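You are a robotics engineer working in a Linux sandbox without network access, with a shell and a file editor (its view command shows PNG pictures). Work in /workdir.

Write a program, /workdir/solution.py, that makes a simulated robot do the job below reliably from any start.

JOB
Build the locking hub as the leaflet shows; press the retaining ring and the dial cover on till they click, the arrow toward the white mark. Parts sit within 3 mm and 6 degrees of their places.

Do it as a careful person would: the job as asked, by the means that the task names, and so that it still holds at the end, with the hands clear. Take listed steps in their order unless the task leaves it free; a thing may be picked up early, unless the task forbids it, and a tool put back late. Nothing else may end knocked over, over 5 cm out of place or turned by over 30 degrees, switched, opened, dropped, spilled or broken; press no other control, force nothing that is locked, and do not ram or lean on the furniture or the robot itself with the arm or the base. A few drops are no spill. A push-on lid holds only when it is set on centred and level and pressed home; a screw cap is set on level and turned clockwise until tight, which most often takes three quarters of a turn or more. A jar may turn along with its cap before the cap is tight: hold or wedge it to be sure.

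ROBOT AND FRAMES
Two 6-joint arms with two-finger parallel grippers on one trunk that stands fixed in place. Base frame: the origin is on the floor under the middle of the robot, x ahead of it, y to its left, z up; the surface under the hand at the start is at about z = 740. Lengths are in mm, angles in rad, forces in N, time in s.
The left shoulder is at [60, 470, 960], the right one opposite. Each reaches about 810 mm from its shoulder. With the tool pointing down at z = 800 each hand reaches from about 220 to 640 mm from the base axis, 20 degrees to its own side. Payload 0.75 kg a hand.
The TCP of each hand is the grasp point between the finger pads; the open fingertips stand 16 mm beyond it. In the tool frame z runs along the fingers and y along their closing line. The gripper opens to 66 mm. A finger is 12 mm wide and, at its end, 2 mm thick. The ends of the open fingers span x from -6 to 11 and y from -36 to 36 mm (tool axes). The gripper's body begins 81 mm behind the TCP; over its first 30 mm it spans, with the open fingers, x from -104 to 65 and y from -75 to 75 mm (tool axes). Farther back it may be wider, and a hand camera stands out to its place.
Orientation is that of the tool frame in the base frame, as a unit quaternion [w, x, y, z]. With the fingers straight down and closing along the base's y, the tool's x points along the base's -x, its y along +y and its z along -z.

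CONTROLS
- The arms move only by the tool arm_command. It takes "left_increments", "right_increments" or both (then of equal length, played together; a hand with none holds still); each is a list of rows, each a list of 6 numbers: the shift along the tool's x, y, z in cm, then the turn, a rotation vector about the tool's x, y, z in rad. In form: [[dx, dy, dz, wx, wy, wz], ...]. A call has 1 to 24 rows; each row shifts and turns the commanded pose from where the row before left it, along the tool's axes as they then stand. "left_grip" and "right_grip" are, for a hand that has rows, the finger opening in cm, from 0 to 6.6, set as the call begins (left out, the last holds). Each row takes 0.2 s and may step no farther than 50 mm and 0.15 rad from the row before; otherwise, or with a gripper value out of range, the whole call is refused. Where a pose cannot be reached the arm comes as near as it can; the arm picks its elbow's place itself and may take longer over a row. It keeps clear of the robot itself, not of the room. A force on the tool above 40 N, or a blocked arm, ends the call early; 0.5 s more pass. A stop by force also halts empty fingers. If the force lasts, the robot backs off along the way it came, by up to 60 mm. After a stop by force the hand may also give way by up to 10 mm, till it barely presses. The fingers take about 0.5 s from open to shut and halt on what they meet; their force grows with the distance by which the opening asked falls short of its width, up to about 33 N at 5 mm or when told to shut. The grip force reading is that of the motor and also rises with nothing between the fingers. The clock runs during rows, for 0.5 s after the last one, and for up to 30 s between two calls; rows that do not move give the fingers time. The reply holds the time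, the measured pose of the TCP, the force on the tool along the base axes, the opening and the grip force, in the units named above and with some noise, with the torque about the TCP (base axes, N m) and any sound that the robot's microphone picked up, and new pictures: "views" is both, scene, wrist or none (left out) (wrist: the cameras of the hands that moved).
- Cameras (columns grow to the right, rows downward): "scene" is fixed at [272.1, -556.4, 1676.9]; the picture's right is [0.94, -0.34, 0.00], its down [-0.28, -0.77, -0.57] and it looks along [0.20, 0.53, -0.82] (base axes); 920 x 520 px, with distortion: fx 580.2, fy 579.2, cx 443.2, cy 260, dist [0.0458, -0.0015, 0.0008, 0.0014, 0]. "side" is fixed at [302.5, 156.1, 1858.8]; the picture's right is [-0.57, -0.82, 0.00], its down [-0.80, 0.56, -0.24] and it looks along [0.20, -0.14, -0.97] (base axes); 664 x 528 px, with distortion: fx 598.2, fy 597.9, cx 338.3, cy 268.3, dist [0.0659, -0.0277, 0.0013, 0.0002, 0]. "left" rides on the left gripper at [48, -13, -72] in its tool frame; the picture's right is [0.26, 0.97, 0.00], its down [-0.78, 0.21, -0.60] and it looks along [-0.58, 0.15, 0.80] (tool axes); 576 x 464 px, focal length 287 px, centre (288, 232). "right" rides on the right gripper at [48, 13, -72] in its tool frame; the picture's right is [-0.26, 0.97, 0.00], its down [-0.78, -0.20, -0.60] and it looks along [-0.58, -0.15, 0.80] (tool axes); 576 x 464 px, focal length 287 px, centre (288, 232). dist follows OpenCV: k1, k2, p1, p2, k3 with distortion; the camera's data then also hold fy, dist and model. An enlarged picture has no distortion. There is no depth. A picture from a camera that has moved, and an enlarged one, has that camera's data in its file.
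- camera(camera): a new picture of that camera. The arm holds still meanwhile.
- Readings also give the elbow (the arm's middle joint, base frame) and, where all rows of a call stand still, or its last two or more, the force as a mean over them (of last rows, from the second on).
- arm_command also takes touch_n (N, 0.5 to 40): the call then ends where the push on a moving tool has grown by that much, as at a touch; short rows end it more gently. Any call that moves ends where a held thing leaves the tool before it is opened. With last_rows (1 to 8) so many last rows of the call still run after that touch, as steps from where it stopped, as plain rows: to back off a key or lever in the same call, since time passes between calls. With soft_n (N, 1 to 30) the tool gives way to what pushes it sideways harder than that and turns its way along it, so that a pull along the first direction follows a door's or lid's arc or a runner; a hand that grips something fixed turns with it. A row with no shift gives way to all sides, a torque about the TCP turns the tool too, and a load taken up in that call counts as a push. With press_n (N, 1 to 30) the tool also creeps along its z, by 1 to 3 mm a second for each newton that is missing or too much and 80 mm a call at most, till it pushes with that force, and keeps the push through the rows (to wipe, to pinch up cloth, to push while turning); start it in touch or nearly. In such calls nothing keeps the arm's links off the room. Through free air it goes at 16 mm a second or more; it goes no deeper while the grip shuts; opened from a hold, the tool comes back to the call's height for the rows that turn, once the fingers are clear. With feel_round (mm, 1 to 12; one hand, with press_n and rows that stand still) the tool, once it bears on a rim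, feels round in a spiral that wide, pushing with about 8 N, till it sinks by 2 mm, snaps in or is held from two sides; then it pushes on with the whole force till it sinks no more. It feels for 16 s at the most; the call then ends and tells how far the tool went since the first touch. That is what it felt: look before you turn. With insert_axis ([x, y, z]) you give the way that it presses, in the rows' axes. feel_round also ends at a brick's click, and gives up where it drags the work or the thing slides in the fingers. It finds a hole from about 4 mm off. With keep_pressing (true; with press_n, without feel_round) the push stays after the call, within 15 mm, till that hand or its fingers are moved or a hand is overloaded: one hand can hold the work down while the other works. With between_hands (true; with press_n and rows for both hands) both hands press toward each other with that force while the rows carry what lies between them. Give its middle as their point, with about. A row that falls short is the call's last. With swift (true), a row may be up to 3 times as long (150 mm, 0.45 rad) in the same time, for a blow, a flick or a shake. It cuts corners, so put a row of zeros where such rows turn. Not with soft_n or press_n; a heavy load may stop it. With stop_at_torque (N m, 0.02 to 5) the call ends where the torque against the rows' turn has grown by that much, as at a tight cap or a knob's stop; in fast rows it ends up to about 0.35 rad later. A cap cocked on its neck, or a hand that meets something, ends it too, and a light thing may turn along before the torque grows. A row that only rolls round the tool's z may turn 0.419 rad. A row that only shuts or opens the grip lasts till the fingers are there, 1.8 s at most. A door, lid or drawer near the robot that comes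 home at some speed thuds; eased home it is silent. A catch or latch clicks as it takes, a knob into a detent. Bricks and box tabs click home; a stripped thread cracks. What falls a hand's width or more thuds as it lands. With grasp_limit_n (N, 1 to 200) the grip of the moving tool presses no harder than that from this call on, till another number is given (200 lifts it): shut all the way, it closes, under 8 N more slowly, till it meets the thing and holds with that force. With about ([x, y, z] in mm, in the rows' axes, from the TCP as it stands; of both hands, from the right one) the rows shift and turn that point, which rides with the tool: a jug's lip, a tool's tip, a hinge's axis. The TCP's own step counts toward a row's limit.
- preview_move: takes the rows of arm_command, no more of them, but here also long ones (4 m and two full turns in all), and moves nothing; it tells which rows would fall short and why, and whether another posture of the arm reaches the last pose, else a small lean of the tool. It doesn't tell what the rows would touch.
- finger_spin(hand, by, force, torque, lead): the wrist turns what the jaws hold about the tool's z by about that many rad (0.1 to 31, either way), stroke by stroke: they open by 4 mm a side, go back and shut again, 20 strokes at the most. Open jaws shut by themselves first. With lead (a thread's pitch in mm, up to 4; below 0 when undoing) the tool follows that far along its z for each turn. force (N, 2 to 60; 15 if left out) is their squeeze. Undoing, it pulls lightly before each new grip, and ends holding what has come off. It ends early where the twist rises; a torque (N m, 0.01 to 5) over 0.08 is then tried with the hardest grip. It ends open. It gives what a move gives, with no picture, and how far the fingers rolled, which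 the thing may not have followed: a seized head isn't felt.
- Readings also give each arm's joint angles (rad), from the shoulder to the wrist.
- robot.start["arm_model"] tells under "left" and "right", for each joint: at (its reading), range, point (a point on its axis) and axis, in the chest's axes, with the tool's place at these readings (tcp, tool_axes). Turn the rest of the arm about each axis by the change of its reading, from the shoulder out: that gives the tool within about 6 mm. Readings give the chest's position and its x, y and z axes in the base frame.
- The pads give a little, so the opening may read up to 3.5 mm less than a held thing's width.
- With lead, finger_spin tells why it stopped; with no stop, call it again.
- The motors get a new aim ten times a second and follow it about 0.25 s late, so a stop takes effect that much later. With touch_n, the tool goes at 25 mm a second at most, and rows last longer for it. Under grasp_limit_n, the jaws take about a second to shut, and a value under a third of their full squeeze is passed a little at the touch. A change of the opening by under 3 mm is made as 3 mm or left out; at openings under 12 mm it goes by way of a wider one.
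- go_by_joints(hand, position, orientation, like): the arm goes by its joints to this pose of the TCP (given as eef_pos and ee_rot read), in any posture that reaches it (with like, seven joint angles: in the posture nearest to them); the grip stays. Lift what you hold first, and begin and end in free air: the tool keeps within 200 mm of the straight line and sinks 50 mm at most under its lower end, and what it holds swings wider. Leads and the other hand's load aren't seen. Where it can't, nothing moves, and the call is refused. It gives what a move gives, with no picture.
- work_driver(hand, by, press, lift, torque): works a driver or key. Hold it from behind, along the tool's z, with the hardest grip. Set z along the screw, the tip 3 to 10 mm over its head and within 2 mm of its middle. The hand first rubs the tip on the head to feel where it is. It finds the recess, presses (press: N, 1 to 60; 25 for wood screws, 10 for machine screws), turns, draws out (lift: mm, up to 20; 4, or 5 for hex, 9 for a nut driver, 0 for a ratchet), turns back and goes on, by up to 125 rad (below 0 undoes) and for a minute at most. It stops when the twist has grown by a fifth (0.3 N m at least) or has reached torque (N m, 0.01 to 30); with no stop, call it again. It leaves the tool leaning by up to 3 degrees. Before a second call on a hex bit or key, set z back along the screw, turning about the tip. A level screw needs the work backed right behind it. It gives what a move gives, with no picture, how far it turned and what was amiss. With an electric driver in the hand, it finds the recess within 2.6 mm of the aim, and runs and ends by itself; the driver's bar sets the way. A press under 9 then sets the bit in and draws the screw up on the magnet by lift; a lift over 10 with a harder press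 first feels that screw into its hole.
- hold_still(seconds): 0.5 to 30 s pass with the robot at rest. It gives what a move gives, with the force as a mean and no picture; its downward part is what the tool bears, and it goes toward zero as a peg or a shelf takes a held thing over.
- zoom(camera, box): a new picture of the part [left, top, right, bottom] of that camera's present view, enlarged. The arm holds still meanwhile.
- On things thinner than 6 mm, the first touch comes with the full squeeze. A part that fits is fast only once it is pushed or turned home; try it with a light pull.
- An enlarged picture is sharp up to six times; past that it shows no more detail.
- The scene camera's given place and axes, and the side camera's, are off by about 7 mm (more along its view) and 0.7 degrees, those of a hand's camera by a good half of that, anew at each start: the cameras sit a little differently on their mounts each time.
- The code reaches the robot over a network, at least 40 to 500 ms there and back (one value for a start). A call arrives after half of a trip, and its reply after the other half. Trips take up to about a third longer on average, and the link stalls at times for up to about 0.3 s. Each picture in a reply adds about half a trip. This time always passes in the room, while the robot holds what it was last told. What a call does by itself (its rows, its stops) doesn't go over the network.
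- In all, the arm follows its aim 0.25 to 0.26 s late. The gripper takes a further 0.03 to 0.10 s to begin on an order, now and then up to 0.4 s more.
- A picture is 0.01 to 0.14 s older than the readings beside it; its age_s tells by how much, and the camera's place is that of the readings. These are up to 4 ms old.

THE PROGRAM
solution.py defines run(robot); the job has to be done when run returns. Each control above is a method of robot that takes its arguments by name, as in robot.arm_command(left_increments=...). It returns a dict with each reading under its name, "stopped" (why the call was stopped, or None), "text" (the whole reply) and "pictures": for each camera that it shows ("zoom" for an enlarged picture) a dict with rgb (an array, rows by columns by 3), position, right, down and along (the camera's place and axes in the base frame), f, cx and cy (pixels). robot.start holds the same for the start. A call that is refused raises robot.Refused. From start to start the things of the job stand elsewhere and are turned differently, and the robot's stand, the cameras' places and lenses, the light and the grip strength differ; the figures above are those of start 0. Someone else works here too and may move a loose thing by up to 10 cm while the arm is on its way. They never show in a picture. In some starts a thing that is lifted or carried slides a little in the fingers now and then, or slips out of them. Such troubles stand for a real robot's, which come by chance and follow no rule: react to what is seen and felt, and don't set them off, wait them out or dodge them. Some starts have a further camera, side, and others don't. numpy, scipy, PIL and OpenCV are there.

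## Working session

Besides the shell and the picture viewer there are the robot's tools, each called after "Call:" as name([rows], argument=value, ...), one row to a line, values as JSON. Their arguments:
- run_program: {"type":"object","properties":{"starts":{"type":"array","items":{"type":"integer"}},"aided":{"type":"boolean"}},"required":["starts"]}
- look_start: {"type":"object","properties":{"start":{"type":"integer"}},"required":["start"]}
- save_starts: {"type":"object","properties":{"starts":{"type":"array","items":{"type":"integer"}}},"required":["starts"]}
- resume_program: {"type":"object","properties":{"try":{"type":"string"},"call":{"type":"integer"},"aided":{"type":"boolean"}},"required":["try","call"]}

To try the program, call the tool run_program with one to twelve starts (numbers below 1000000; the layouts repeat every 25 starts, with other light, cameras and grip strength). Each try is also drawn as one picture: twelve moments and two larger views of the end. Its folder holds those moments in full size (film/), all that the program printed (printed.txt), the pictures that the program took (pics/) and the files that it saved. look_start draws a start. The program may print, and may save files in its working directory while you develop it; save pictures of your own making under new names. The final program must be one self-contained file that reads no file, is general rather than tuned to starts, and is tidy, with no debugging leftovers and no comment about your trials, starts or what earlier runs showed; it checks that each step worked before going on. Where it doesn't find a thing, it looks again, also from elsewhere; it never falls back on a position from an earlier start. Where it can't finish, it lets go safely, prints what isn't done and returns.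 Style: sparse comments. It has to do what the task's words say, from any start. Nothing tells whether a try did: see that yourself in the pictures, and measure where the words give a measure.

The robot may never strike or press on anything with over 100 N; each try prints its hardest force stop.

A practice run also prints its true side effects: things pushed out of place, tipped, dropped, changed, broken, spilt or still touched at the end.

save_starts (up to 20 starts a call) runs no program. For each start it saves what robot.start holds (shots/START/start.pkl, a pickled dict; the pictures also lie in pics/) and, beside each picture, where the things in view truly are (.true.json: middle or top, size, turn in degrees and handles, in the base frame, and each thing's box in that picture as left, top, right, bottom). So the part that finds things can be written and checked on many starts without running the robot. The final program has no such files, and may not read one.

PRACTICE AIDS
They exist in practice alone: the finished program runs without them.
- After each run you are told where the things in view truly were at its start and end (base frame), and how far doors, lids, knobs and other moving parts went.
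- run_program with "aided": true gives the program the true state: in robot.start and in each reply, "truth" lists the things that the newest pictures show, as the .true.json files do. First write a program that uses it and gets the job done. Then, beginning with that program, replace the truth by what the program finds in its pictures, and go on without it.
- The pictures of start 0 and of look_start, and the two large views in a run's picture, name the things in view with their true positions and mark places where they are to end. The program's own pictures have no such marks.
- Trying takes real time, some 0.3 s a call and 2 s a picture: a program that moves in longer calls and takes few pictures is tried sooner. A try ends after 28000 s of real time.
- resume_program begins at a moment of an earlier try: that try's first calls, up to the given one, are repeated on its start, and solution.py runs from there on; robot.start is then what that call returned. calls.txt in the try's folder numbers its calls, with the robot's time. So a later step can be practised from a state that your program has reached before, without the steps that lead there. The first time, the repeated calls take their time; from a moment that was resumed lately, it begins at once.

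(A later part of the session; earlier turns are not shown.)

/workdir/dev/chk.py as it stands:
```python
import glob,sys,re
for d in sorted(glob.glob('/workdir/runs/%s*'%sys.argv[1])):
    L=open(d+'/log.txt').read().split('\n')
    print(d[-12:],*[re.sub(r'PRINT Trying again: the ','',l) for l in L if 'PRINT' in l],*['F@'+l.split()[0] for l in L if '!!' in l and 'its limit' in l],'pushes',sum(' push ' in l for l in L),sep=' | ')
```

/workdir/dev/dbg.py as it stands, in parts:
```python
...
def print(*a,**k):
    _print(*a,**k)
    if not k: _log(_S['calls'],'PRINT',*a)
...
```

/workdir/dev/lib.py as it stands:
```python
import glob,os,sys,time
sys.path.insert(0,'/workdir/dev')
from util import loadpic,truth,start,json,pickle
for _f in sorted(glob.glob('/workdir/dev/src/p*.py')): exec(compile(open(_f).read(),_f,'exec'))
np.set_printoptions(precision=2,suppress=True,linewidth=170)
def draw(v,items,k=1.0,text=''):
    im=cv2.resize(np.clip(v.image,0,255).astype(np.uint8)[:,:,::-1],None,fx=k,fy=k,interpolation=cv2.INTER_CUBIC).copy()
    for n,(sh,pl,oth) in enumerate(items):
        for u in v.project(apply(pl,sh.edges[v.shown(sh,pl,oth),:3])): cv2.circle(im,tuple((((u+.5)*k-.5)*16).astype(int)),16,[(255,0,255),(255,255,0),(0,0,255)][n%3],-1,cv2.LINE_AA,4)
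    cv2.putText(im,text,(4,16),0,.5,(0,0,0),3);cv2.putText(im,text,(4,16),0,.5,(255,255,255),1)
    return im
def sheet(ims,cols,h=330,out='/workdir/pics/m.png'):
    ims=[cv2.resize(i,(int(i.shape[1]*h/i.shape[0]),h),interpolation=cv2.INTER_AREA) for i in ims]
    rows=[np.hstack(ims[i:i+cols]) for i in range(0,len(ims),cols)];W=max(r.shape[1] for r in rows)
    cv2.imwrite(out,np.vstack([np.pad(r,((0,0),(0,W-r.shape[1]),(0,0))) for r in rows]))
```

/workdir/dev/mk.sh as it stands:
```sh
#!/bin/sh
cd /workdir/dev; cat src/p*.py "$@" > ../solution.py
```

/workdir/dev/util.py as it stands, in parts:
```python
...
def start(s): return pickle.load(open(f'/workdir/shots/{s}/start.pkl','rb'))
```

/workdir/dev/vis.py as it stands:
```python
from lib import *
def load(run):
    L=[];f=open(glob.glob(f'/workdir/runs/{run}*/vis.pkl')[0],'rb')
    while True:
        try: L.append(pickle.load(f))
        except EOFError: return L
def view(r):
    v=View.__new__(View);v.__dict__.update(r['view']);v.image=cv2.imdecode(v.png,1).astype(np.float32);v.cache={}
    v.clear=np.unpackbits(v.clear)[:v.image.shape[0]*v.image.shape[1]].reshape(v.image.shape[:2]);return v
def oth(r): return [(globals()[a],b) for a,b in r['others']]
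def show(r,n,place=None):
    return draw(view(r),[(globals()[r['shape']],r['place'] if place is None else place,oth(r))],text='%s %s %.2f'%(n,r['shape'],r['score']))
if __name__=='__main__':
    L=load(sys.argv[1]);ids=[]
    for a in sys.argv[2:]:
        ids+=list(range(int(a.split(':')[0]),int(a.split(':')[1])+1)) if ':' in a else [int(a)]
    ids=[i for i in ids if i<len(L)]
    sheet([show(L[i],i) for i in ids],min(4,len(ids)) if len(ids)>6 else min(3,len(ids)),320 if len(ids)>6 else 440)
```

Call:
run_program(starts=[1041,1048,1057,600,601,602,603,604,605,606,607,608], aided=true)

```text
start 1041: the program ran to its end; ended at 833 s after 513 calls; force stops 0; side effects: none; picture: runs/074_start1041/film.png
truly, at the start (base frame, mm): thrust washer middle [482.0, 269.0, 762.0], turned -85.0 degrees; drive gear middle [572.0, 75.0, 757.0], turned -128.0 degrees; return spring middle [675.0, 206.0, 753.0], turned -93.0 degrees; dial spring middle [357.0, -257.0, 746.0], turned -90.0 degrees; clutch ring middle [500.0, -296.0, 746.0], turned -99.0 degrees; cam cup middle [603.0, -258.0, 753.0], turned 148.0 degrees; retaining ring middle [490.0, 179.0, 762.0], turned -85.0 degrees; dial cover middle [640.0, -419.0, 766.0], turned -32.0 degrees; parts board middle [540.0, 229.0, 750.0], turned -85.0 degrees
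truly, at the end (base frame, mm): thrust washer middle [560.0, -50.0, 797.0], turned -157.0 degrees; drive gear middle [560.0, -50.0, 812.0], turned -150.0 degrees; return spring middle [561.0, -49.0, 802.0], turned 120.0 degrees; dial spring middle [561.0, -50.0, 843.0], turned 10.0 degrees; clutch ring middle [559.0, -50.0, 815.0], turned -150.0 degrees; cam cup middle [560.0, -50.0, 834.0], turned 179.0 degrees; retaining ring middle [560.0, -50.0, 828.0], turned -151.0 degrees; dial cover middle [560.0, -50.0, 848.0], turned -89.0 degrees; parts board middle [540.0, 229.0, 750.0], turned -85.0 degrees

start 1048: the program ran to its end; ended at 613 s after 488 calls; force stops 0; side effects: none; picture: runs/074_start1048/film.png
truly, at the start (base frame, mm): thrust washer middle [463.0, 167.0, 762.0], turned -86.0 degrees; drive gear middle [699.0, 117.0, 753.0], turned -115.0 degrees; return spring middle [378.0, -42.0, 747.0], turned 2.0 degrees; dial spring middle [673.0, -346.0, 746.0], turned -165.0 degrees; clutch ring middle [368.0, -161.0, 746.0], turned -111.0 degrees; cam cup middle [431.0, -442.0, 753.0], turned 52.0 degrees; retaining ring middle [469.0, 77.0, 762.0], turned -86.0 degrees; dial cover middle [619.0, -476.0, 766.0], turned 40.0 degrees; parts board middle [521.0, 126.0, 750.0], turned -86.0 degrees
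truly, at the end (base frame, mm): thrust washer middle [560.0, -150.0, 797.0], turned -163.0 degrees; drive gear middle [560.0, -150.0, 812.0], turned -90.0 degrees; return spring middle [559.0, -150.0, 802.0], turned -8.0 degrees; dial spring middle [558.0, -150.0, 843.0], turned -156.0 degrees; clutch ring middle [560.0, -150.0, 815.0], turned -90.0 degrees; cam cup middle [559.0, -150.0, 834.0], turned 99.0 degrees; retaining ring middle [560.0, -150.0, 828.0], turned -154.0 degrees; dial cover middle [560.0, -150.0, 848.0], turned -90.0 degrees
Trying again: the arm was stopped on its way.
Trying again: the arm was stopped on its way.

start 1057: the program ran to its end; ended at 806 s after 526 calls; force stops 0; side effects: none; picture: runs/074_start1057/film.png
truly, at the start (base frame, mm): thrust washer middle [467.0, 229.0, 762.0], turned -87.0 degrees; drive gear middle [406.0, 143.0, 760.0], turned 2.0 degrees; return spring middle [664.0, 148.0, 752.0], turned 119.0 degrees; dial spring middle [326.0, 29.0, 746.0], turned -53.0 degrees; clutch ring middle [589.0, -293.0, 746.0], turned 37.0 degrees; cam cup middle [445.0, -265.0, 753.0], turned -178.0 degrees; retaining ring middle [472.0, 139.0, 762.0], turned -87.0 degrees; dial cover middle [550.0, -443.0, 766.0], turned 157.0 degrees; parts board middle [525.0, 187.0, 750.0], turned -87.0 degrees
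truly, at the end (base frame, mm): thrust washer middle [560.0, -50.0, 797.0], turned -176.0 degrees; drive gear middle [560.0, -50.0, 812.0], turned -30.0 degrees; return spring middle [559.0, -50.0, 802.0], turned -148.0 degrees; dial spring middle [559.0, -51.0, 843.0], turned -79.0 degrees; clutch ring middle [560.0, -50.0, 815.0], turned 30.0 degrees; cam cup middle [560.0, -51.0, 834.0], turned 156.0 degrees; retaining ring middle [560.0, -50.0, 828.0], turned -150.0 degrees; dial cover middle [560.0, -50.0, 848.0], turned -90.0 degrees; parts board middle [525.0, 187.0, 750.0], turned -87.0 degrees

start 600: the program ran to its end; ended at 1038 s after 675 calls; force stops 0; side effects: none; picture: runs/074_start600/film.png
truly, at the start (base frame, mm): thrust washer middle [539.0, 275.0, 762.0], turned -65.0 degrees; drive gear middle [576.0, 364.0, 759.0], turned -170.0 degrees; return spring middle [374.0, -4.0, 747.0], turned -129.0 degrees; dial spring middle [412.0, -87.0, 746.0], turned -127.0 degrees; clutch ring middle [498.0, -266.0, 746.0], turned 100.0 degrees; cam cup middle [380.0, -301.0, 753.0], turned -125.0 degrees; retaining ring middle [577.0, 193.0, 762.0], turned -65.0 degrees; dial cover middle [651.0, -325.0, 766.0], turned -162.0 degrees
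truly, at the end (base frame, mm): thrust washer middle [560.0, -50.0, 797.0], turned -162.0 degrees; drive gear middle [560.0, -50.0, 812.0], turned 150.0 degrees; return spring middle [561.0, -50.0, 802.0], turned -144.0 degrees; dial spring middle [560.0, -50.0, 843.0], turned -109.0 degrees; clutch ring middle [560.0, -50.0, 815.0], turned 90.0 degrees; cam cup middle [560.0, -51.0, 834.0], turned -168.0 degrees; retaining ring middle [560.0, -50.0, 828.0], turned -178.0 degrees; dial cover middle [560.0, -50.0, 848.0], turned -90.0 degrees; parts board middle [608.0, 257.0, 750.0], turned -65.0 degrees
Trying again: the thrust washer is not in the fingers.
Trying again: the clutch ring is not in the fingers.
Trying again: the dial spring is not home.

start 601: the program ran to its end; ended at 563 s after 448 calls; force stops 0; side effects: none; picture: runs/074_start601/film.png
truly, at the start (base frame, mm): thrust washer middle [538.0, 194.0, 762.0], turned -122.0 degrees; drive gear middle [413.0, -60.0, 753.0], turned -6.0 degrees; return spring middle [602.0, 124.0, 757.0], turned -60.0 degrees; dial spring middle [414.0, -241.0, 746.0], turned -20.0 degrees; clutch ring middle [640.0, -363.0, 746.0], turned -23.0 degrees; cam cup middle [334.0, -390.0, 753.0], turned -8.0 degrees; retaining ring middle [491.0, 117.0, 762.0], turned -122.0 degrees; dial cover middle [617.0, -504.0, 766.0], turned 25.0 degrees; parts board middle [562.0, 127.0, 750.0], turned -122.0 degrees
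truly, at the end (base frame, mm): thrust washer middle [560.0, -150.0, 797.0], turned -175.0 degrees; drive gear middle [560.0, -150.0, 812.0], turned -29.0 degrees; return spring middle [561.0, -149.0, 802.0], turned -101.0 degrees; dial spring middle [559.0, -150.0, 843.0], turned -30.0 degrees; clutch ring middle [561.0, -150.0, 815.0], turned -30.0 degrees; cam cup middle [560.0, -150.0, 834.0], turned -32.0 degrees; retaining ring middle [560.0, -150.0, 828.0], turned -148.0 degrees; dial cover middle [560.0, -150.0, 848.0], turned -90.0 degrees

start 602: the program ran to its end; ended at 657 s after 461 calls; force stops 0; side effects: none; picture: runs/074_start602/film.png
truly, at the start (base frame, mm): thrust washer middle [485.0, 193.0, 762.0], turned -111.0 degrees; drive gear middle [638.0, 89.0, 759.0], turned -133.0 degrees; return spring middle [365.0, -49.0, 747.0], turned 149.0 degrees; dial spring middle [453.0, -337.0, 746.0], turned 101.0 degrees; clutch ring middle [590.0, -312.0, 746.0], turned -13.0 degrees; cam cup middle [355.0, -214.0, 753.0], turned 49.0 degrees; retaining ring middle [453.0, 109.0, 762.0], turned -111.0 degrees; dial cover middle [537.0, -441.0, 766.0], turned 73.0 degrees; parts board middle [521.0, 131.0, 750.0], turned -111.0 degrees
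truly, at the end (base frame, mm): thrust washer middle [560.0, -150.0, 797.0], turned 158.0 degrees; drive gear middle [560.0, -150.0, 812.0], turned 150.0 degrees; return spring middle [560.0, -151.0, 802.0], turned 126.0 degrees; dial spring middle [559.0, -150.0, 843.0], turned 125.0 degrees; clutch ring middle [560.0, -150.0, 815.0], turned 30.0 degrees; cam cup middle [559.0, -149.0, 834.0], turned 56.0 degrees; retaining ring middle [560.0, -150.0, 828.0], turned -164.0 degrees; dial cover middle [560.0, -150.0, 848.0], turned -90.0 degrees; parts board middle [521.0, 132.0, 750.0], turned -111.0 degrees

start 603: the program ran to its end; ended at 578 s after 414 calls; force stops 0; side effects: none; picture: runs/074_start603/film.png
truly, at the start (base frame, mm): thrust washer middle [523.0, 71.0, 762.0], turned -83.0 degrees; drive gear middle [406.0, -128.0, 753.0], turned 116.0 degrees; return spring middle [353.0, 12.0, 747.0], turned -168.0 degrees; dial spring middle [523.0, -398.0, 746.0], turned 65.0 degrees; clutch ring middle [345.0, -238.0, 746.0], turned 179.0 degrees; cam cup middle [605.0, -485.0, 753.0], turned 164.0 degrees; retaining ring middle [534.0, -19.0, 762.0], turned -83.0 degrees; dial cover middle [405.0, -434.0, 766.0], turned -98.0 degrees; parts board middle [583.0, 33.0, 750.0], turned -83.0 degrees
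truly, at the end (base frame, mm): thrust washer middle [560.0, -250.0, 797.0], turned -128.0 degrees; drive gear middle [560.0, -250.0, 812.0], turned 90.0 degrees; return spring middle [561.0, -250.0, 802.0], turned 148.0 degrees; dial spring middle [559.0, -250.0, 843.0], turned 80.0 degrees; clutch ring middle [560.0, -250.0, 815.0], turned 150.0 degrees; cam cup middle [559.0, -250.0, 834.0], turned 179.0 degrees; retaining ring middle [560.0, -250.0, 828.0], turned -83.0 degrees; dial cover middle [560.0, -250.0, 848.0], turned -90.0 degrees
Trying again: the cam cup is not where it was.

start 604: the program ran to its end; ended at 683 s after 510 calls; force stops 0; side effects: none; picture: runs/074_start604/film.png
truly, at the start (base frame, mm): thrust washer middle [505.0, 244.0, 762.0], turned -87.0 degrees; drive gear middle [378.0, 22.0, 753.0], turned -101.0 degrees; return spring middle [679.0, 237.0, 755.0], turned 79.0 degrees; dial spring middle [324.0, -343.0, 746.0], turned 118.0 degrees; clutch ring middle [522.0, -273.0, 746.0], turned -159.0 degrees; cam cup middle [328.0, -188.0, 753.0], turned 54.0 degrees; retaining ring middle [510.0, 155.0, 762.0], turned -87.0 degrees; dial cover middle [701.0, -312.0, 766.0], turned 91.0 degrees; parts board middle [563.0, 203.0, 750.0], turned -87.0 degrees
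truly, at the end (base frame, mm): thrust washer middle [560.0, -50.0, 797.0], turned -170.0 degrees; drive gear middle [560.0, -50.0, 812.0], turned -90.0 degrees; return spring middle [558.0, -50.0, 802.0], turned -66.0 degrees; dial spring middle [560.0, -50.0, 843.0], turned 61.0 degrees; clutch ring middle [559.0, -50.0, 815.0], turned -150.0 degrees; cam cup middle [560.0, -50.0, 834.0], turned -1.0 degrees; retaining ring middle [560.0, -50.0, 828.0], turned -144.0 degrees; dial cover middle [560.0, -50.0, 848.0], turned -90.0 degrees; parts board middle [563.0, 204.0, 750.0], turned -87.0 degrees

start 605: the program ran to its end; ended at 634 s after 490 calls; force stops 0; side effects: none; picture: runs/074_start605/film.png
truly, at the start (base frame, mm): thrust washer middle [461.0, 218.0, 762.0], turned -65.0 degrees; drive gear middle [662.0, 199.0, 761.0], turned 129.0 degrees; return spring middle [355.0, 4.0, 747.0], turned -169.0 degrees; dial spring middle [368.0, -238.0, 746.0], turned 57.0 degrees; clutch ring middle [640.0, -336.0, 746.0], turned -153.0 degrees; cam cup middle [347.0, -129.0, 753.0], turned 129.0 degrees; retaining ring middle [499.0, 136.0, 762.0], turned -65.0 degrees; dial cover middle [456.0, -375.0, 766.0], turned 138.0 degrees; parts board middle [530.0, 200.0, 750.0], turned -65.0 degrees
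truly, at the end (base frame, mm): thrust washer middle [560.0, -100.0, 797.0], turned 1.0 degrees; drive gear middle [560.0, -100.0, 812.0], turned 150.0 degrees; return spring middle [559.0, -100.0, 802.0], turned 163.0 degrees; dial spring middle [559.0, -101.0, 843.0], turned 11.0 degrees; clutch ring middle [560.0, -100.0, 815.0], turned -150.0 degrees; cam cup middle [559.0, -101.0, 834.0], turned 101.0 degrees; retaining ring middle [560.0, -100.0, 828.0], turned -7.0 degrees; dial cover middle [560.0, -100.0, 848.0], turned -90.0 degrees; parts board middle [530.0, 201.0, 750.0], turned -65.0 degrees
Trying again: the drive gear is not where it was.
Trying again: the retaining ring is not in the fingers.

start 606: the program ran to its end; ended at 668 s after 476 calls; force stops 0; side effects: none; picture: runs/074_start606/film.png
truly, at the start (base frame, mm): thrust washer middle [426.0, 168.0, 762.0], turned -84.0 degrees; drive gear middle [496.0, 215.0, 763.0], turned -9.0 degrees; return spring middle [404.0, -171.0, 747.0], turned -51.0 degrees; dial spring middle [500.0, -499.0, 746.0], turned 70.0 degrees; clutch ring middle [672.0, -354.0, 746.0], turned 54.0 degrees; cam cup middle [346.0, -330.0, 753.0], turned -74.0 degrees; retaining ring middle [436.0, 79.0, 762.0], turned -84.0 degrees; dial cover middle [508.0, -371.0, 766.0], turned -118.0 degrees; parts board middle [486.0, 129.0, 750.0], turned -84.0 degrees
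truly, at the end (base frame, mm): thrust washer middle [560.0, -150.0, 797.0], turned -164.0 degrees; drive gear middle [560.0, -150.0, 812.0], turned -90.0 degrees; return spring middle [559.0, -150.0, 802.0], turned -70.0 degrees; dial spring middle [558.0, -151.0, 843.0], turned 98.0 degrees; clutch ring middle [559.0, -150.0, 815.0], turned 90.0 degrees; cam cup middle [559.0, -151.0, 834.0], turned -106.0 degrees; retaining ring middle [560.0, -150.0, 828.0], turned -11.0 degrees; dial cover middle [560.0, -150.0, 848.0], turned -90.0 degrees; parts board middle [486.0, 128.0, 750.0], turned -84.0 degrees
Trying again: the drive gear is not in the fingers.

start 607: the program ran to its end; ended at 715 s after 503 calls; force stops 0; side effects: none; picture: runs/074_start607/film.png
truly, at the start (base frame, mm): thrust washer middle [467.0, 229.0, 762.0], turned -87.0 degrees; drive gear middle [406.0, 142.0, 760.0], turned 2.0 degrees; return spring middle [664.0, 148.0, 752.0], turned 119.0 degrees; dial spring middle [326.0, 29.0, 746.0], turned -53.0 degrees; clutch ring middle [589.0, -293.0, 746.0], turned 36.0 degrees; cam cup middle [445.0, -265.0, 753.0], turned -178.0 degrees; retaining ring middle [472.0, 139.0, 762.0], turned -87.0 degrees; dial cover middle [550.0, -443.0, 766.0], turned 157.0 degrees; parts board middle [525.0, 187.0, 750.0], turned -87.0 degrees
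truly, at the end (base frame, mm): thrust washer middle [560.0, -50.0, 797.0], turned -173.0 degrees; drive gear middle [560.0, -50.0, 812.0], turned -30.0 degrees; return spring middle [559.0, -50.0, 802.0], turned -151.0 degrees; dial spring middle [559.0, -51.0, 843.0], turned -80.0 degrees; clutch ring middle [560.0, -50.0, 815.0], turned 30.0 degrees; cam cup middle [560.0, -51.0, 834.0], turned 155.0 degrees; retaining ring middle [560.0, -50.0, 828.0], turned -138.0 degrees; dial cover middle [560.0, -50.0, 848.0], turned -90.0 degrees; parts board middle [525.0, 188.0, 750.0], turned -87.0 degrees

start 608: the program ran to its end; ended at 834 s after 547 calls; force stops 0; side effects: none; picture: runs/074_start608/film.png
truly, at the start (base frame, mm): thrust washer middle [470.0, 151.0, 762.0], turned -88.0 degrees; drive gear middle [732.0, 190.0, 753.0], turned 78.0 degrees; return spring middle [614.0, 52.0, 757.0], turned 22.0 degrees; dial spring middle [373.0, -271.0, 746.0], turned 61.0 degrees; clutch ring middle [377.0, -158.0, 746.0], turned -165.0 degrees; cam cup middle [393.0, -466.0, 753.0], turned -128.0 degrees; retaining ring middle [472.0, 61.0, 762.0], turned -88.0 degrees; dial cover middle [591.0, -362.0, 766.0], turned 81.0 degrees; parts board middle [526.0, 107.0, 750.0], turned -88.0 degrees
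truly, at the end (base frame, mm): thrust washer middle [559.0, -150.0, 797.0], turned -165.0 degrees; drive gear middle [560.0, -150.0, 812.0], turned 90.0 degrees; return spring middle [561.0, -150.0, 802.0], turned -16.0 degrees; dial spring middle [560.0, -150.0, 843.0], turned 87.0 degrees; clutch ring middle [560.0, -150.0, 815.0], turned -150.0 degrees; cam cup middle [560.0, -150.0, 834.0], turned -101.0 degrees; retaining ring middle [560.0, -150.0, 828.0], turned -169.0 degrees; dial cover middle [560.0, -150.0, 848.0], turned -89.0 degrees
```

```bash
cd /workdir/dev; python3 chk.py 074; grep -n -B14 -A10 "stopped on its way" ../runs/074_start1048/log.txt | cut -c1-260; grep -h '!!' ../runs/074_*/log.txt | sed -E 's/^ *[0-9]+ //' | cut -c1-90 | sort | uniq -c | sort -rn | head -20
```

```text
74_start1041 | pushes | 1
74_start1048 | 104 arm was stopped on its way. | 106 arm was stopped on its way. | pushes | 1
74_start1057 | pushes | 1
074_start600 | 62 thrust washer is not in the fingers. | 342 clutch ring is not in the fingers. | 511 dial spring is not home. | pushes | 4
074_start601 | pushes | 1
074_start602 | pushes | 1
074_start603 | 275 cam cup is not where it was. | pushes | 1
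074_start604 | pushes | 1
074_start605 | 126 drive gear is not where it was. | 205 retaining ring is not in the fingers. | pushes | 1
074_start606 | 114 drive gear is not in the fingers. | pushes | 1
074_start607 | pushes | 1
074_start608 | pushes | 2
68-   v35 GEAR r50 0.81 [703.  121.9 767.5] d [ 4.3  5.1 -1.5] tilt [-0.3 -0.5] yaw 3.1 0.1s
69-  85 plan (0) left lean 55 q [-0.57 -0.18  0.61  0.83  0.35 -1.06] spot [340.  80.]
70-  88 grip (1) 66 -> 65.9
71-   v36 GEAR r45 0.71 [707.7 139.6 763.4] d [ 5.1 18.4 -4. ] tilt [ 0.1 -2.1] yaw 6.5 0.1s
72-89 pick left drive gear 
73-  92 descend True 0.7,2.9,5 1.0,3.2,2 1.3,-0.0,1
74-   v37 GEAR r7 0.67 [707.  134.2 762.5] d [-0.8 -2.9 -0.6] tilt [0.3 0.1] yaw 6.0 0.1s
75-  101 descend True 1.9,2.8,20 0.6,1.9,15 0.4,0.3,15 0.3,0.2,15 -0.2,0.4,10 -1.3,0.8,4(F5) 0.1,-0.3,4(F5) 0.7,-0.7,4 -0.2,-0.5,-1
76-      T drive gear [699.0, 116.0, 753.0] -115.0 0
77-  102 grip (1) 0 -> 50.3
78-      T drive gear [699.0, 119.0, 775.0] -114.0 0
79-103 put_down left 
80-  104 !! stopped in row 7 (left hand): the arm was blocked; the commanded pose is now the measured one
81-      T drive gear [690.0, 128.0, 771.0] -114.0 4
82:104 PRINT Trying again: the arm was stopped on its way.
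83-104 recover
84-      T drive gear [689.0, 128.0, 808.0] -114.0 5
85-105 put_down left 
86-  106 !! stopped in row 11 (left hand): the arm was blocked; the commanded pose is now the measured one
87-      T drive gear [595.0, 99.0, 769.0] -102.0 16
88:106 PRINT Trying again: the arm was stopped on its way.
89-106 recover
90-      T drive gear [597.0, 99.0, 810.0] -102.0 15
91-107 put_down left 
92-      T drive gear [344.0, 64.0, 817.0] -61.0 8
93-      T drive gear [344.0, 66.0, 774.0] -61.0 7
94-  116 descend False 3.9,1.7,35 1.9,-0.4,30 1.0,-1.1,26 0.7,-1.4,23 0.5,-1.2,20 0.3,-0.4,17 0.3,-0.3,17 0.9,-0.9,17(F6)
95-      T drive gear [340.0, 64.0, 755.0] -62.0 5
96-      T drive gear [340.0, 63.0, 753.0] -61.0 0
97-  117 grip (1) 66 -> 65.9
98-  118 plan (0) right lean 14 q [ 1.08 -0.33  0.66  0.07  1.02 -0.25] spot None
     24 !! heard: snap
      1 !! stopped in row 8 (right hand): the held thing left the tool; the commanded pose is now 
      1 !! stopped in row 7 (right hand): the held thing left the tool; the commanded pose is now 
      1 !! stopped in row 7 (left hand): the held thing left the tool; the commanded pose is now t
      1 !! stopped in row 7 (left hand): the arm was blocked; the commanded pose is now the measur
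      1 !! stopped in row 4 (left hand): the held thing left the tool; the commanded pose is now t
      1 !! stopped in row 11 (left hand): the arm was blocked; the commanded pose is now the measu
```

```bash
cd /workdir/dev && cat verb.py res.sh st.py; ls ../runs/074_start1048/*.pkl; sed -n 55,70p ../runs/074_start1048/log.txt | cut -c1-220; sed -n 100,108p ../runs/074_start1048/calls.txt
```

```text
_send=Arm.send
def _vs(s,aims,*a,**k):
    q0=s.q.copy()
    try: _send(s,aims,*a,**k)
    finally:
        if not _S.get('quiet') and len(aims)>1: _log('     send',s.side,len(aims),'q0',q0,'aim0',np.array(aims[0]),'aimN',np.array(aims[-1]),'\n        q',np.array(s.reply[s.side+'_joint angles']),'at',s.tool[:3,3],'F',s.force,s.reply['stopped'])
        if s.reply['stopped']: _log(np.array(aims)[:10],s.reply['text'][:300])
Arm.send=_vs
_fit3=Job.fit
def _one(s,p):
    _fit3(s,p)
    if _CFG.get('one'): raise Failed('test ends')
Job.fit=_one
#!/bin/bash
# res.sh RUNPREFIX CALL
ls /workdir/runs/$1*/state_$2.pkl > /workdir/dev/resume.txt && cat /workdir/dev/resume.txt && cd /workdir/dev && ./mk.sh dbg.py
from lib import *
import pickle
class FR:
    def __init__(s,st): s.start=st
def job(run,call):
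    d=pickle.load(open(glob.glob(f'/workdir/runs/{run}*/state_{call}.pkl')[0],'rb'))
    s=Job(FR(d['start']));s.__dict__.update(d['J']);s.done=s.parts[:d['done']]
    for p,(m,r) in zip(s.parts,d['parts']):
        p.place=m
        if r: p.ways=ACROSS_RAILS
    for k,h in s.hands.items(): h.__dict__.update(d['hands'][k])
    return s
../runs/074_start1048/state_13.pkl
../runs/074_start1048/state_162.pkl
../runs/074_start1048/state_246.pkl
../runs/074_start1048/state_284.pkl
../runs/074_start1048/state_320.pkl
../runs/074_start1048/state_363.pkl
../runs/074_start1048/state_408.pkl
../runs/074_start1048/state_81.pkl
../runs/074_start1048/vis.pkl
  75 descend True -0.5,-0.2,17 0.0,-1.4,11 0.0,-1.6,11 0.2,-0.5,8 -0.3,0.3,8 0.2,0.1,7 0.6,-0.3,5 0.6,-0.4,1 0.7,-0.2,-1
      T thrust washer [561.0, -150.0, 823.0] -163.0 0
   v31 WASHER r4 0.72 [ 562.3 -151.8  823.1] d [0.1 0.2 0. ] tilt [-1.2 -0.5] yaw -72.7 0.0s
   v32 STUDDED_HUB r12 0.81 [ 561.4 -151.8  826.7] d [ 0.   0.1 -0.1] tilt [-0. -0.] yaw -177.9 0.1s
  76 watch (1) [-0.9 -0.  -3.5] tilt [1.2 0.4] yaw 105.3
      T thrust washer [560.0, -150.0, 797.0] -163.0 0
  77 grip (1) 57 -> 57.4
  80 grip (1) 66 -> 65.9
   v33 STUDDED_HUB r12 0.79 [ 560.3 -151.   826.8] d [-1.1  0.8  0.1] tilt [ 0. -0.] yaw -177.9 0.1s
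   v34 WASHER r8 0.73 [ 561.5 -150.5  796.3] d [ 1.2  0.5 -0.5] tilt [-1.  -0.6] yaw -177.9 0.1s
  81 see_seat (3) [-1.2 -0.5 -0.5] tilt [1.  0.6] yaw 0.0
81 fit drive gear
  81 plan (0) left lean 55 q [-0.44 -0.2   0.66 -0.97  0.31  1.04] spot [340.  80.]
   v35 GEAR r50 0.81 [703.  121.9 767.5] d [ 4.3  5.1 -1.5] tilt [-0.3 -0.5] yaw 3.1 0.1s
  85 plan (0) left lean 55 q [-0.57 -0.18  0.61  0.83  0.35 -1.06] spot [340.  80.]
  88 grip (1) 66 -> 65.9
100 140.0 s arm_command
101 141.0 s arm_command
102 142.4 s arm_command
103 144.4 s arm_command
104 146.4 s arm_command
105 147.9 s arm_command
106 150.7 s arm_command
107 152.2 s arm_command
108 157.7 s arm_command
```

```bash
cd /workdir/dev && echo '{"exec":"verb.py","one":1}' > cfg.json && ./res.sh 074_start1048 81 && python3 vis.py 074_start1048 35 36 37
```

```text
/workdir/runs/074_start1048/state_81.pkl
```

Call:
resume_program(try="074_start1048", call=81, aided=true)

```text
start 1048: the program ran to its end; ended at 247 s after 86 calls; force stops 0; side effects: none; picture: runs/075_start1048/film.png
truly, at the start (base frame, mm): thrust washer middle [463.0, 167.0, 762.0], turned -86.0 degrees; drive gear middle [699.0, 117.0, 753.0], turned -115.0 degrees; return spring middle [378.0, -42.0, 747.0], turned 2.0 degrees; dial spring middle [673.0, -346.0, 746.0], turned -165.0 degrees; clutch ring middle [368.0, -161.0, 746.0], turned -111.0 degrees; cam cup middle [431.0, -442.0, 753.0], turned 52.0 degrees; retaining ring middle [469.0, 77.0, 762.0], turned -86.0 degrees; dial cover middle [619.0, -476.0, 766.0], turned 40.0 degrees; parts board middle [521.0, 126.0, 750.0], turned -86.0 degrees
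truly, at the end (base frame, mm): thrust washer middle [560.0, -150.0, 797.0], turned -163.0 degrees; drive gear middle [560.0, -150.0, 812.0], turned -90.0 degrees; return spring middle [378.0, -42.0, 747.0], turned 2.0 degrees; dial spring middle [673.0, -346.0, 746.0], turned -165.0 degrees; clutch ring middle [368.0, -161.0, 746.0], turned -111.0 degrees; cam cup middle [431.0, -442.0, 753.0], turned 52.0 degrees; retaining ring middle [469.0, 77.0, 762.0], turned -86.0 degrees; dial cover middle [619.0, -476.0, 766.0], turned 40.0 degrees; parts board middle [521.0, 126.0, 750.0], turned -86.0 degrees
Trying again: the arm was stopped on its way.
Stopped: test ends. Not fitted: drive gear, retaining ring, return spring, clutch ring, cam cup, dial spring, dial cover
```

View /workdir/pics/m.png

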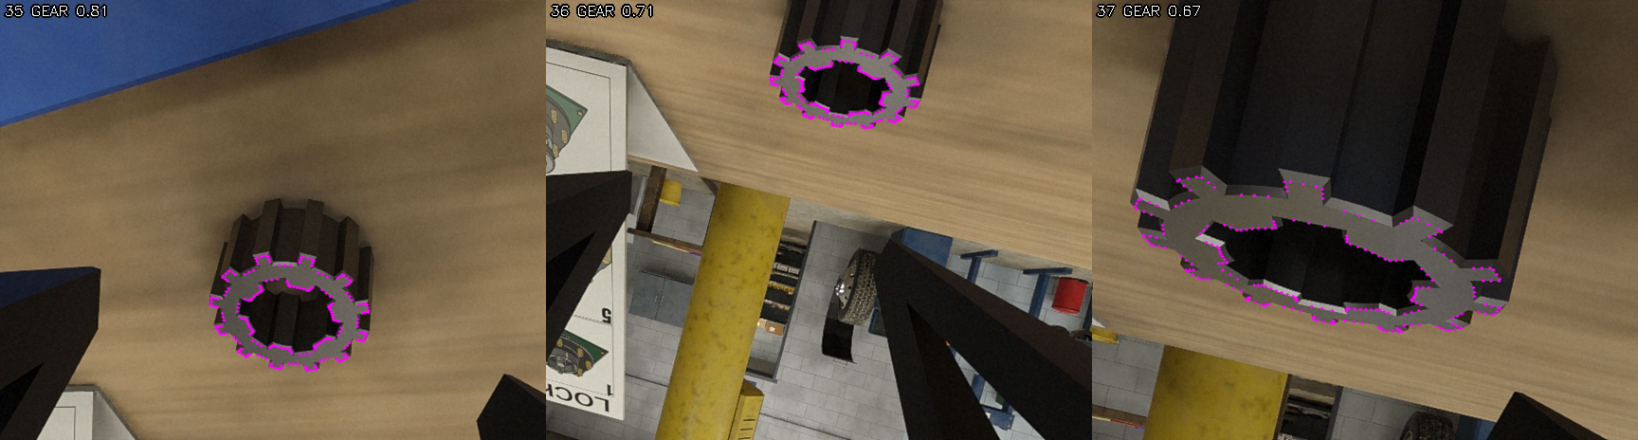

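```bash
cd /workdir/dev && sed -n 1,70p ../runs/075_start1048/log.txt | cut -c1-230; python3 - <<'E'
import pickle
s=pickle.load(open('/workdir/shots/0/start.pkl','rb'));print(s['arm_model']['left'])
E
```

```text
81 fit drive gear
  81 plan (0) left lean 55 q [-0.44 -0.2   0.66 -0.97  0.31  1.04] spot [340.  80.]
     send right 22 q0 [ 0.56 -0.69  0.9   0.01  1.18 -0.  ] aim0 [ 0.56 -0.72  0.9   0.01  1.18 -0.  ] aimN [ 0.19 -1.77  1.99  0.    1.35 -0.  ] 
        q [ 0.21 -0.39  0.    2.19  0.01  1.34  0.  ] at [ 286.8 -420.2  991.7] F [6.6 1.8 0.3] None
     send left 28 q0 [-0.12 -1.75  1.99 -0.08  1.35  0.1 ] aim0 [-0.12 -1.77  2.   -0.08  1.36  0.1 ] aimN [-0.49 -0.25  0.25 -0.07  1.19  0.02] 
        q [ 0.48  1.11  0.    0.49  0.07  1.18 -0.02] at [644.9 148.2 847.3] F [-15.7   9.   -0.6] None
   v0 GEAR r50 0.82 [703.4 122.1 767.4] d [ 4.7  5.3 -1.6] tilt [-0.3 -0.5] yaw 3.3 0.1s
  85 plan (0) left lean 55 q [-0.57 -0.18  0.6   0.83  0.36 -1.06] spot [340.  80.]
     send left 30 q0 [-0.48 -0.27  0.29 -0.08  1.18  0.02] aim0 [-0.49 -0.39  0.45 -0.08  1.09  0.03] aimN [-0.6  -0.48  0.95  1.02  0.33 -1.27] 
        q [ 0.59  0.94  0.    1.12 -1.    0.34  1.26] at [664.1 127.8 830. ] F [ 9.7 -7.5 -5.5] None
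  88 grip (1) 66 -> 65.9
   v1 GEAR r45 0.73 [707.8 139.3 763.2] d [ 4.8 18.  -4.2] tilt [ 0.1 -2.2] yaw 6.5 0.1s
  89 plan (0) left lean 55 q [-0.41 -0.19  0.65 -0.84  0.31  0.95] spot [340.  80.]
     send left 37 q0 [-0.6  -0.44  0.92  1.01  0.34 -1.26] aim0 [-0.6  -0.48  0.93  1.01  0.33 -1.27] aimN [-0.39 -0.49  0.99 -1.06  0.27  1.19] 
        q [ 0.39  0.92  0.    1.17  1.04  0.28 -1.17] at [676.8 162.9 825.7] F [11.3 -4.4 -5.5] None
  92 grip (1) 66 -> 65.9
   v2 GEAR r45 0.65 [712.3 133.  771.1] d [ 4.3 -3.8  8.2] tilt [-1.8  0.5] yaw 6.3 0.3s
93 pick left drive gear 
     send left 2 q0 [-0.39 -0.46  0.98 -1.04  0.28  1.17] aim0 [-0.41 -0.35  0.83 -0.95  0.29  1.07] aimN [-0.42 -0.25  0.67 -0.82  0.31  0.94] 
        q [ 0.42  1.12  0.    0.87  0.83  0.31 -0.94] at [705.1 133.5 797.9] F [-11.7   4.    3.8] None
  95 descend True -2.1,-2.7,5 -1.6,-1.8,1(F5)
   v3 GEAR r7 0.65 [710.6 132.1 769.5] d [ 0.1 -1.4 -0.2] tilt [-0.1  0.2] yaw 6.0 0.1s
  103 descend True -1.7,-0.5,19 -0.1,-0.8,19 0.1,-0.1,17 -0.8,-0.2,11(F6) -0.6,-0.2,8(F6) 0.1,-0.3,6(F5) -0.3,-0.3,3 -0.2,-0.5,0(F6)
      T drive gear [700.0, 117.0, 753.0] -115.0 0
  104 grip (1) 0 -> 50.3
      T drive gear [699.0, 117.0, 774.0] -115.0 0
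     send left 4 q0 [-0.42 -0.19  0.64 -0.89  0.28  1.03] aim0 [-0.42 -0.25  0.66 -0.87  0.29  1.01] aimN [-0.42 -0.3   0.68 -0.79  0.31  0.93] 
        q [ 0.42  1.13  0.    0.85  0.78  0.31 -0.92] at [707.8 134.4 795.8] F [ 12.1  -2.9 -10. ] None
105 put_down left 
  106 !! stopped in row 6 (left hand): the arm was blocked; the commanded pose is now the measured one
      T drive gear [687.0, 123.0, 759.0] -115.0 5
     send left 60 q0 [-0.42 -0.24  0.66 -0.78  0.31  0.92] aim0 [-0.42 -0.33  0.68 -0.72  0.34  0.85] aimN [-1.26 -0.36  0.95  0.79  1.54 -2.28] 
        q [ 0.42  1.13  0.    0.88  0.68  0.36 -0.81] at [696.1 138.4 781. ] F [ 1.1 -0.6 -1.3] stopped in row 6 (left hand): the arm was blocked; the commanded pose is now the measured one
[[-0.42 -0.33  0.68 -0.72  0.34  0.85]
 [-0.42 -0.36  0.68 -0.66  0.36  0.79]
 [-0.42 -0.4   0.67 -0.6   0.39  0.72]
 [-0.42 -0.43  0.66 -0.55  0.43  0.67]
 [-0.42 -0.46  0.64 -0.5   0.47  0.61]
 [-0.44 -0.46  0.66 -0.47  0.49  0.56]
 [-0.46 -0.47  0.67 -0.44  0.52  0.5 ]
 [-0.48 -0.47  0.67 -0.42  0.54  0.44]
 [-0.49 -0.47  0.68 -0.39  0.57  0.39]
 [-0.51 -0.48  0.69 -0.36  0.6   0.33]] time_s: 157.1
left_eef_pos: [696.1, 138.4, 781.0]
left_ee_rot: [0.396, 0.303, 0.853, -0.153]
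left_ft_force: [1.1, -0.6, -1.3]
left_moment: [0.05, 0.17, -0.13]
left_width: 50.3
left_gripper_force: 29.7
left_joint angles: [0.421, 1.127, 0.0, 0.876, 0.677, 0.356, -0.808]
left_elbow: [331.1, 348.9, 1035
106 PRINT Trying again: the arm was stopped on its way.
106 recover
      T drive gear [686.0, 124.0, 795.0] -115.0 5
     send left 5 q0 [-0.42 -0.25  0.68 -0.68  0.36  0.81] aim0 [-0.42 -0.3   0.69 -0.67  0.37  0.8 ] aimN [-0.42 -0.37  0.71 -0.59  0.41  0.71] 
        q [ 0.42  1.05  0.    0.9   0.58  0.41 -0.7 ] at [694.3 139.  817.5] F [12.1 -4.1 -7.2] None
107 put_down left 
      T drive gear [512.0, 54.0, 820.0] -92.0 32
      T drive gear [361.0, 65.0, 866.0] -36.0 5
      T drive gear [344.0, 62.0, 771.0] -31.0 8
     send left 56 q0 [-0.42 -0.32  0.7  -0.58  0.41  0.7 ] aim0 [-0.42 -0.4   0.71 -0.53  0.45  0.65] aimN [-1.26 -0.36  0.95  0.79  1.54 -2.28] 
        q [ 1.25  1.02  0.    1.13 -0.81  1.55  2.28] at [342.2  74.2 784. ] F [-3.6 11.3  1. ] None
  115 descend False 4.8,-2.6,33 3.6,-2.8,30 2.0,-1.0,26 1.2,-0.3,21 0.3,0.3,18 0.4,0.2,18(F6)
      T drive gear [339.0, 66.0, 755.0] -31.0 5
      T drive gear [339.0, 65.0, 753.0] -31.0 0
  116 grip (1) 66 -> 65.9
     send left 5 q0 [-1.25 -0.32  0.92  0.78  1.56 -2.25] aim0 [-1.26 -0.37  0.93  0.77  1.57 -2.24] aimN [-1.26 -0.43  0.95  0.77  1.6  -2.21] 
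        q [ 1.25  0.98  0.    1.12 -0.78  1.61  2.22] at [338.6  73.6 807.9] F [  4.1 -12.5  -4.9] None
  117 plan (0) right lean 14 q [ 1.08 -0.33  0.65  0.07  1.03 -0.26] spot None
     send left 51 q0 [-1.25 -0.39  0.92  0.78  1.61 -2.22] aim0 [-1.25 -0.43  0.93  0.77  1.62 -2.22] aimN [-0.18 -1.77  2.   -0.02  1.33  0.02] 
{'at': [1.04406, 0.20979, 0.0, 1.213, 0.00105, 1.73032, 1.04353], 'range': [[-3.05433, 3.05433], [-1.81514, 1.22173], [0.0, 0.0], [0.03491, 3.10669], [-3.05433, 3.05433], [-1.8326, 2.19911], [-3.05433, 3.05433]], 'point': [[60.0, 470.0, -48.1], [60.0, 470.0, 0.0], [60.0, 470.0, 0.0], [120.7, 365.6, 281.0], [220.1, 194.6, 310.5], [269.8, 109.1, 325.3], [269.1, 110.1, 220.5]], 'axis': [[0.0, 0.0, -1.0], [0.8645, 0.5027, 0.0], [0.0, 0.0, 0.0], [0.8645, 0.5027, 0.0], [-0.4972, 0.855, -0.1474], [0.8646, 0.5025, -0.0011], [0.0068, -0.0095, 0.9999]], 'slides': [False, False, False, False, False, False, False], 'tcp': [268.5, 111.0, 125.5], 'tool_axes': [[-1.0, -0.0001, 0.006], [-0.0001, 1.0, 0.0095], [-0.006, 0.0095, -0.9999]]}
```

```bash
cd /workdir/runs && grep -c "was blocked" */log.txt | grep -v ':0'; echo; grep -H "was blocked" 05*/log.txt 06*/log.txt 07*/log.txt | cut -c1-120; echo; ls -d 06[2-9]*/log.txt 07*/log.txt | wc -l; grep -H "its limit" 06[2-9]*/log.txt 07*/log.txt | cut -c1-200
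```

```text
045_start23/log.txt:1
056_start321/log.txt:1
057_start321/log.txt:2
067_start1023/log.txt:1
070_start520/log.txt:1
074_start1048/log.txt:2
075_start1048/log.txt:2

056_start321/log.txt:  435 !! stopped in row 6 (right hand): the arm was blocked; the commanded pose is now the measured
057_start321/log.txt:  430 !! stopped in row 5 (right hand): the arm was blocked; the commanded pose is now the measured
057_start321/log.txt:        q [-0.25  1.06  0.    0.6   0.45  1.27 -0.94] at [ 695.2 -544.4  853.4] F [ 4.2 -1.5 -0.1] 
067_start1023/log.txt:  102 !! stopped in row 7 (left hand): the arm was blocked; the commanded pose is now the measured
070_start520/log.txt:  523 !! stopped in row 7 (right hand): the arm was blocked; the commanded pose is now the measured
074_start1048/log.txt:  104 !! stopped in row 7 (left hand): the arm was blocked; the commanded pose is now the measured
074_start1048/log.txt:  106 !! stopped in row 11 (left hand): the arm was blocked; the commanded pose is now the measure
075_start1048/log.txt:  106 !! stopped in row 6 (left hand): the arm was blocked; the commanded pose is now the measured
075_start1048/log.txt:        q [ 0.42  1.13  0.    0.88  0.68  0.36 -0.81] at [696.1 138.4 781. ] F [ 1.1 -0.6 -1.3] st

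48
062_start421/log.txt:  399 !! stopped in row 4 (right hand): the force on the tool passed its limit at 40 N (the readings are from after the stop); the commanded pose is now the measured one
063_start421/log.txt:  398 !! stopped in row 3 (right hand): the force on the tool passed its limit at 40 N (the readings are from after the stop); the commanded pose is now the measured one
063_start421/log.txt:        q [-0.24  1.09  0.    0.69  0.43  1.15 -0.99] at [ 692.5 -542.1  804.9] F [ 4.4 -1.8 -2.4] stopped in row 3 (right hand): the force on the tool passed its limit at 40 N (t
070_start500/log.txt:  287 !! stopped in row 4 (right hand): the force on the tool passed its limit at 40 N (the readings are from after the stop); the commanded pose is now the measured one
070_start500/log.txt:  287 press (1) 15 F [ 3.32  2.85 18.43] at [559.2 -45.9 849. ] stopped in row 4 (right hand): the force on the tool passed its limit at 40 N (the readings are from after the stop
```

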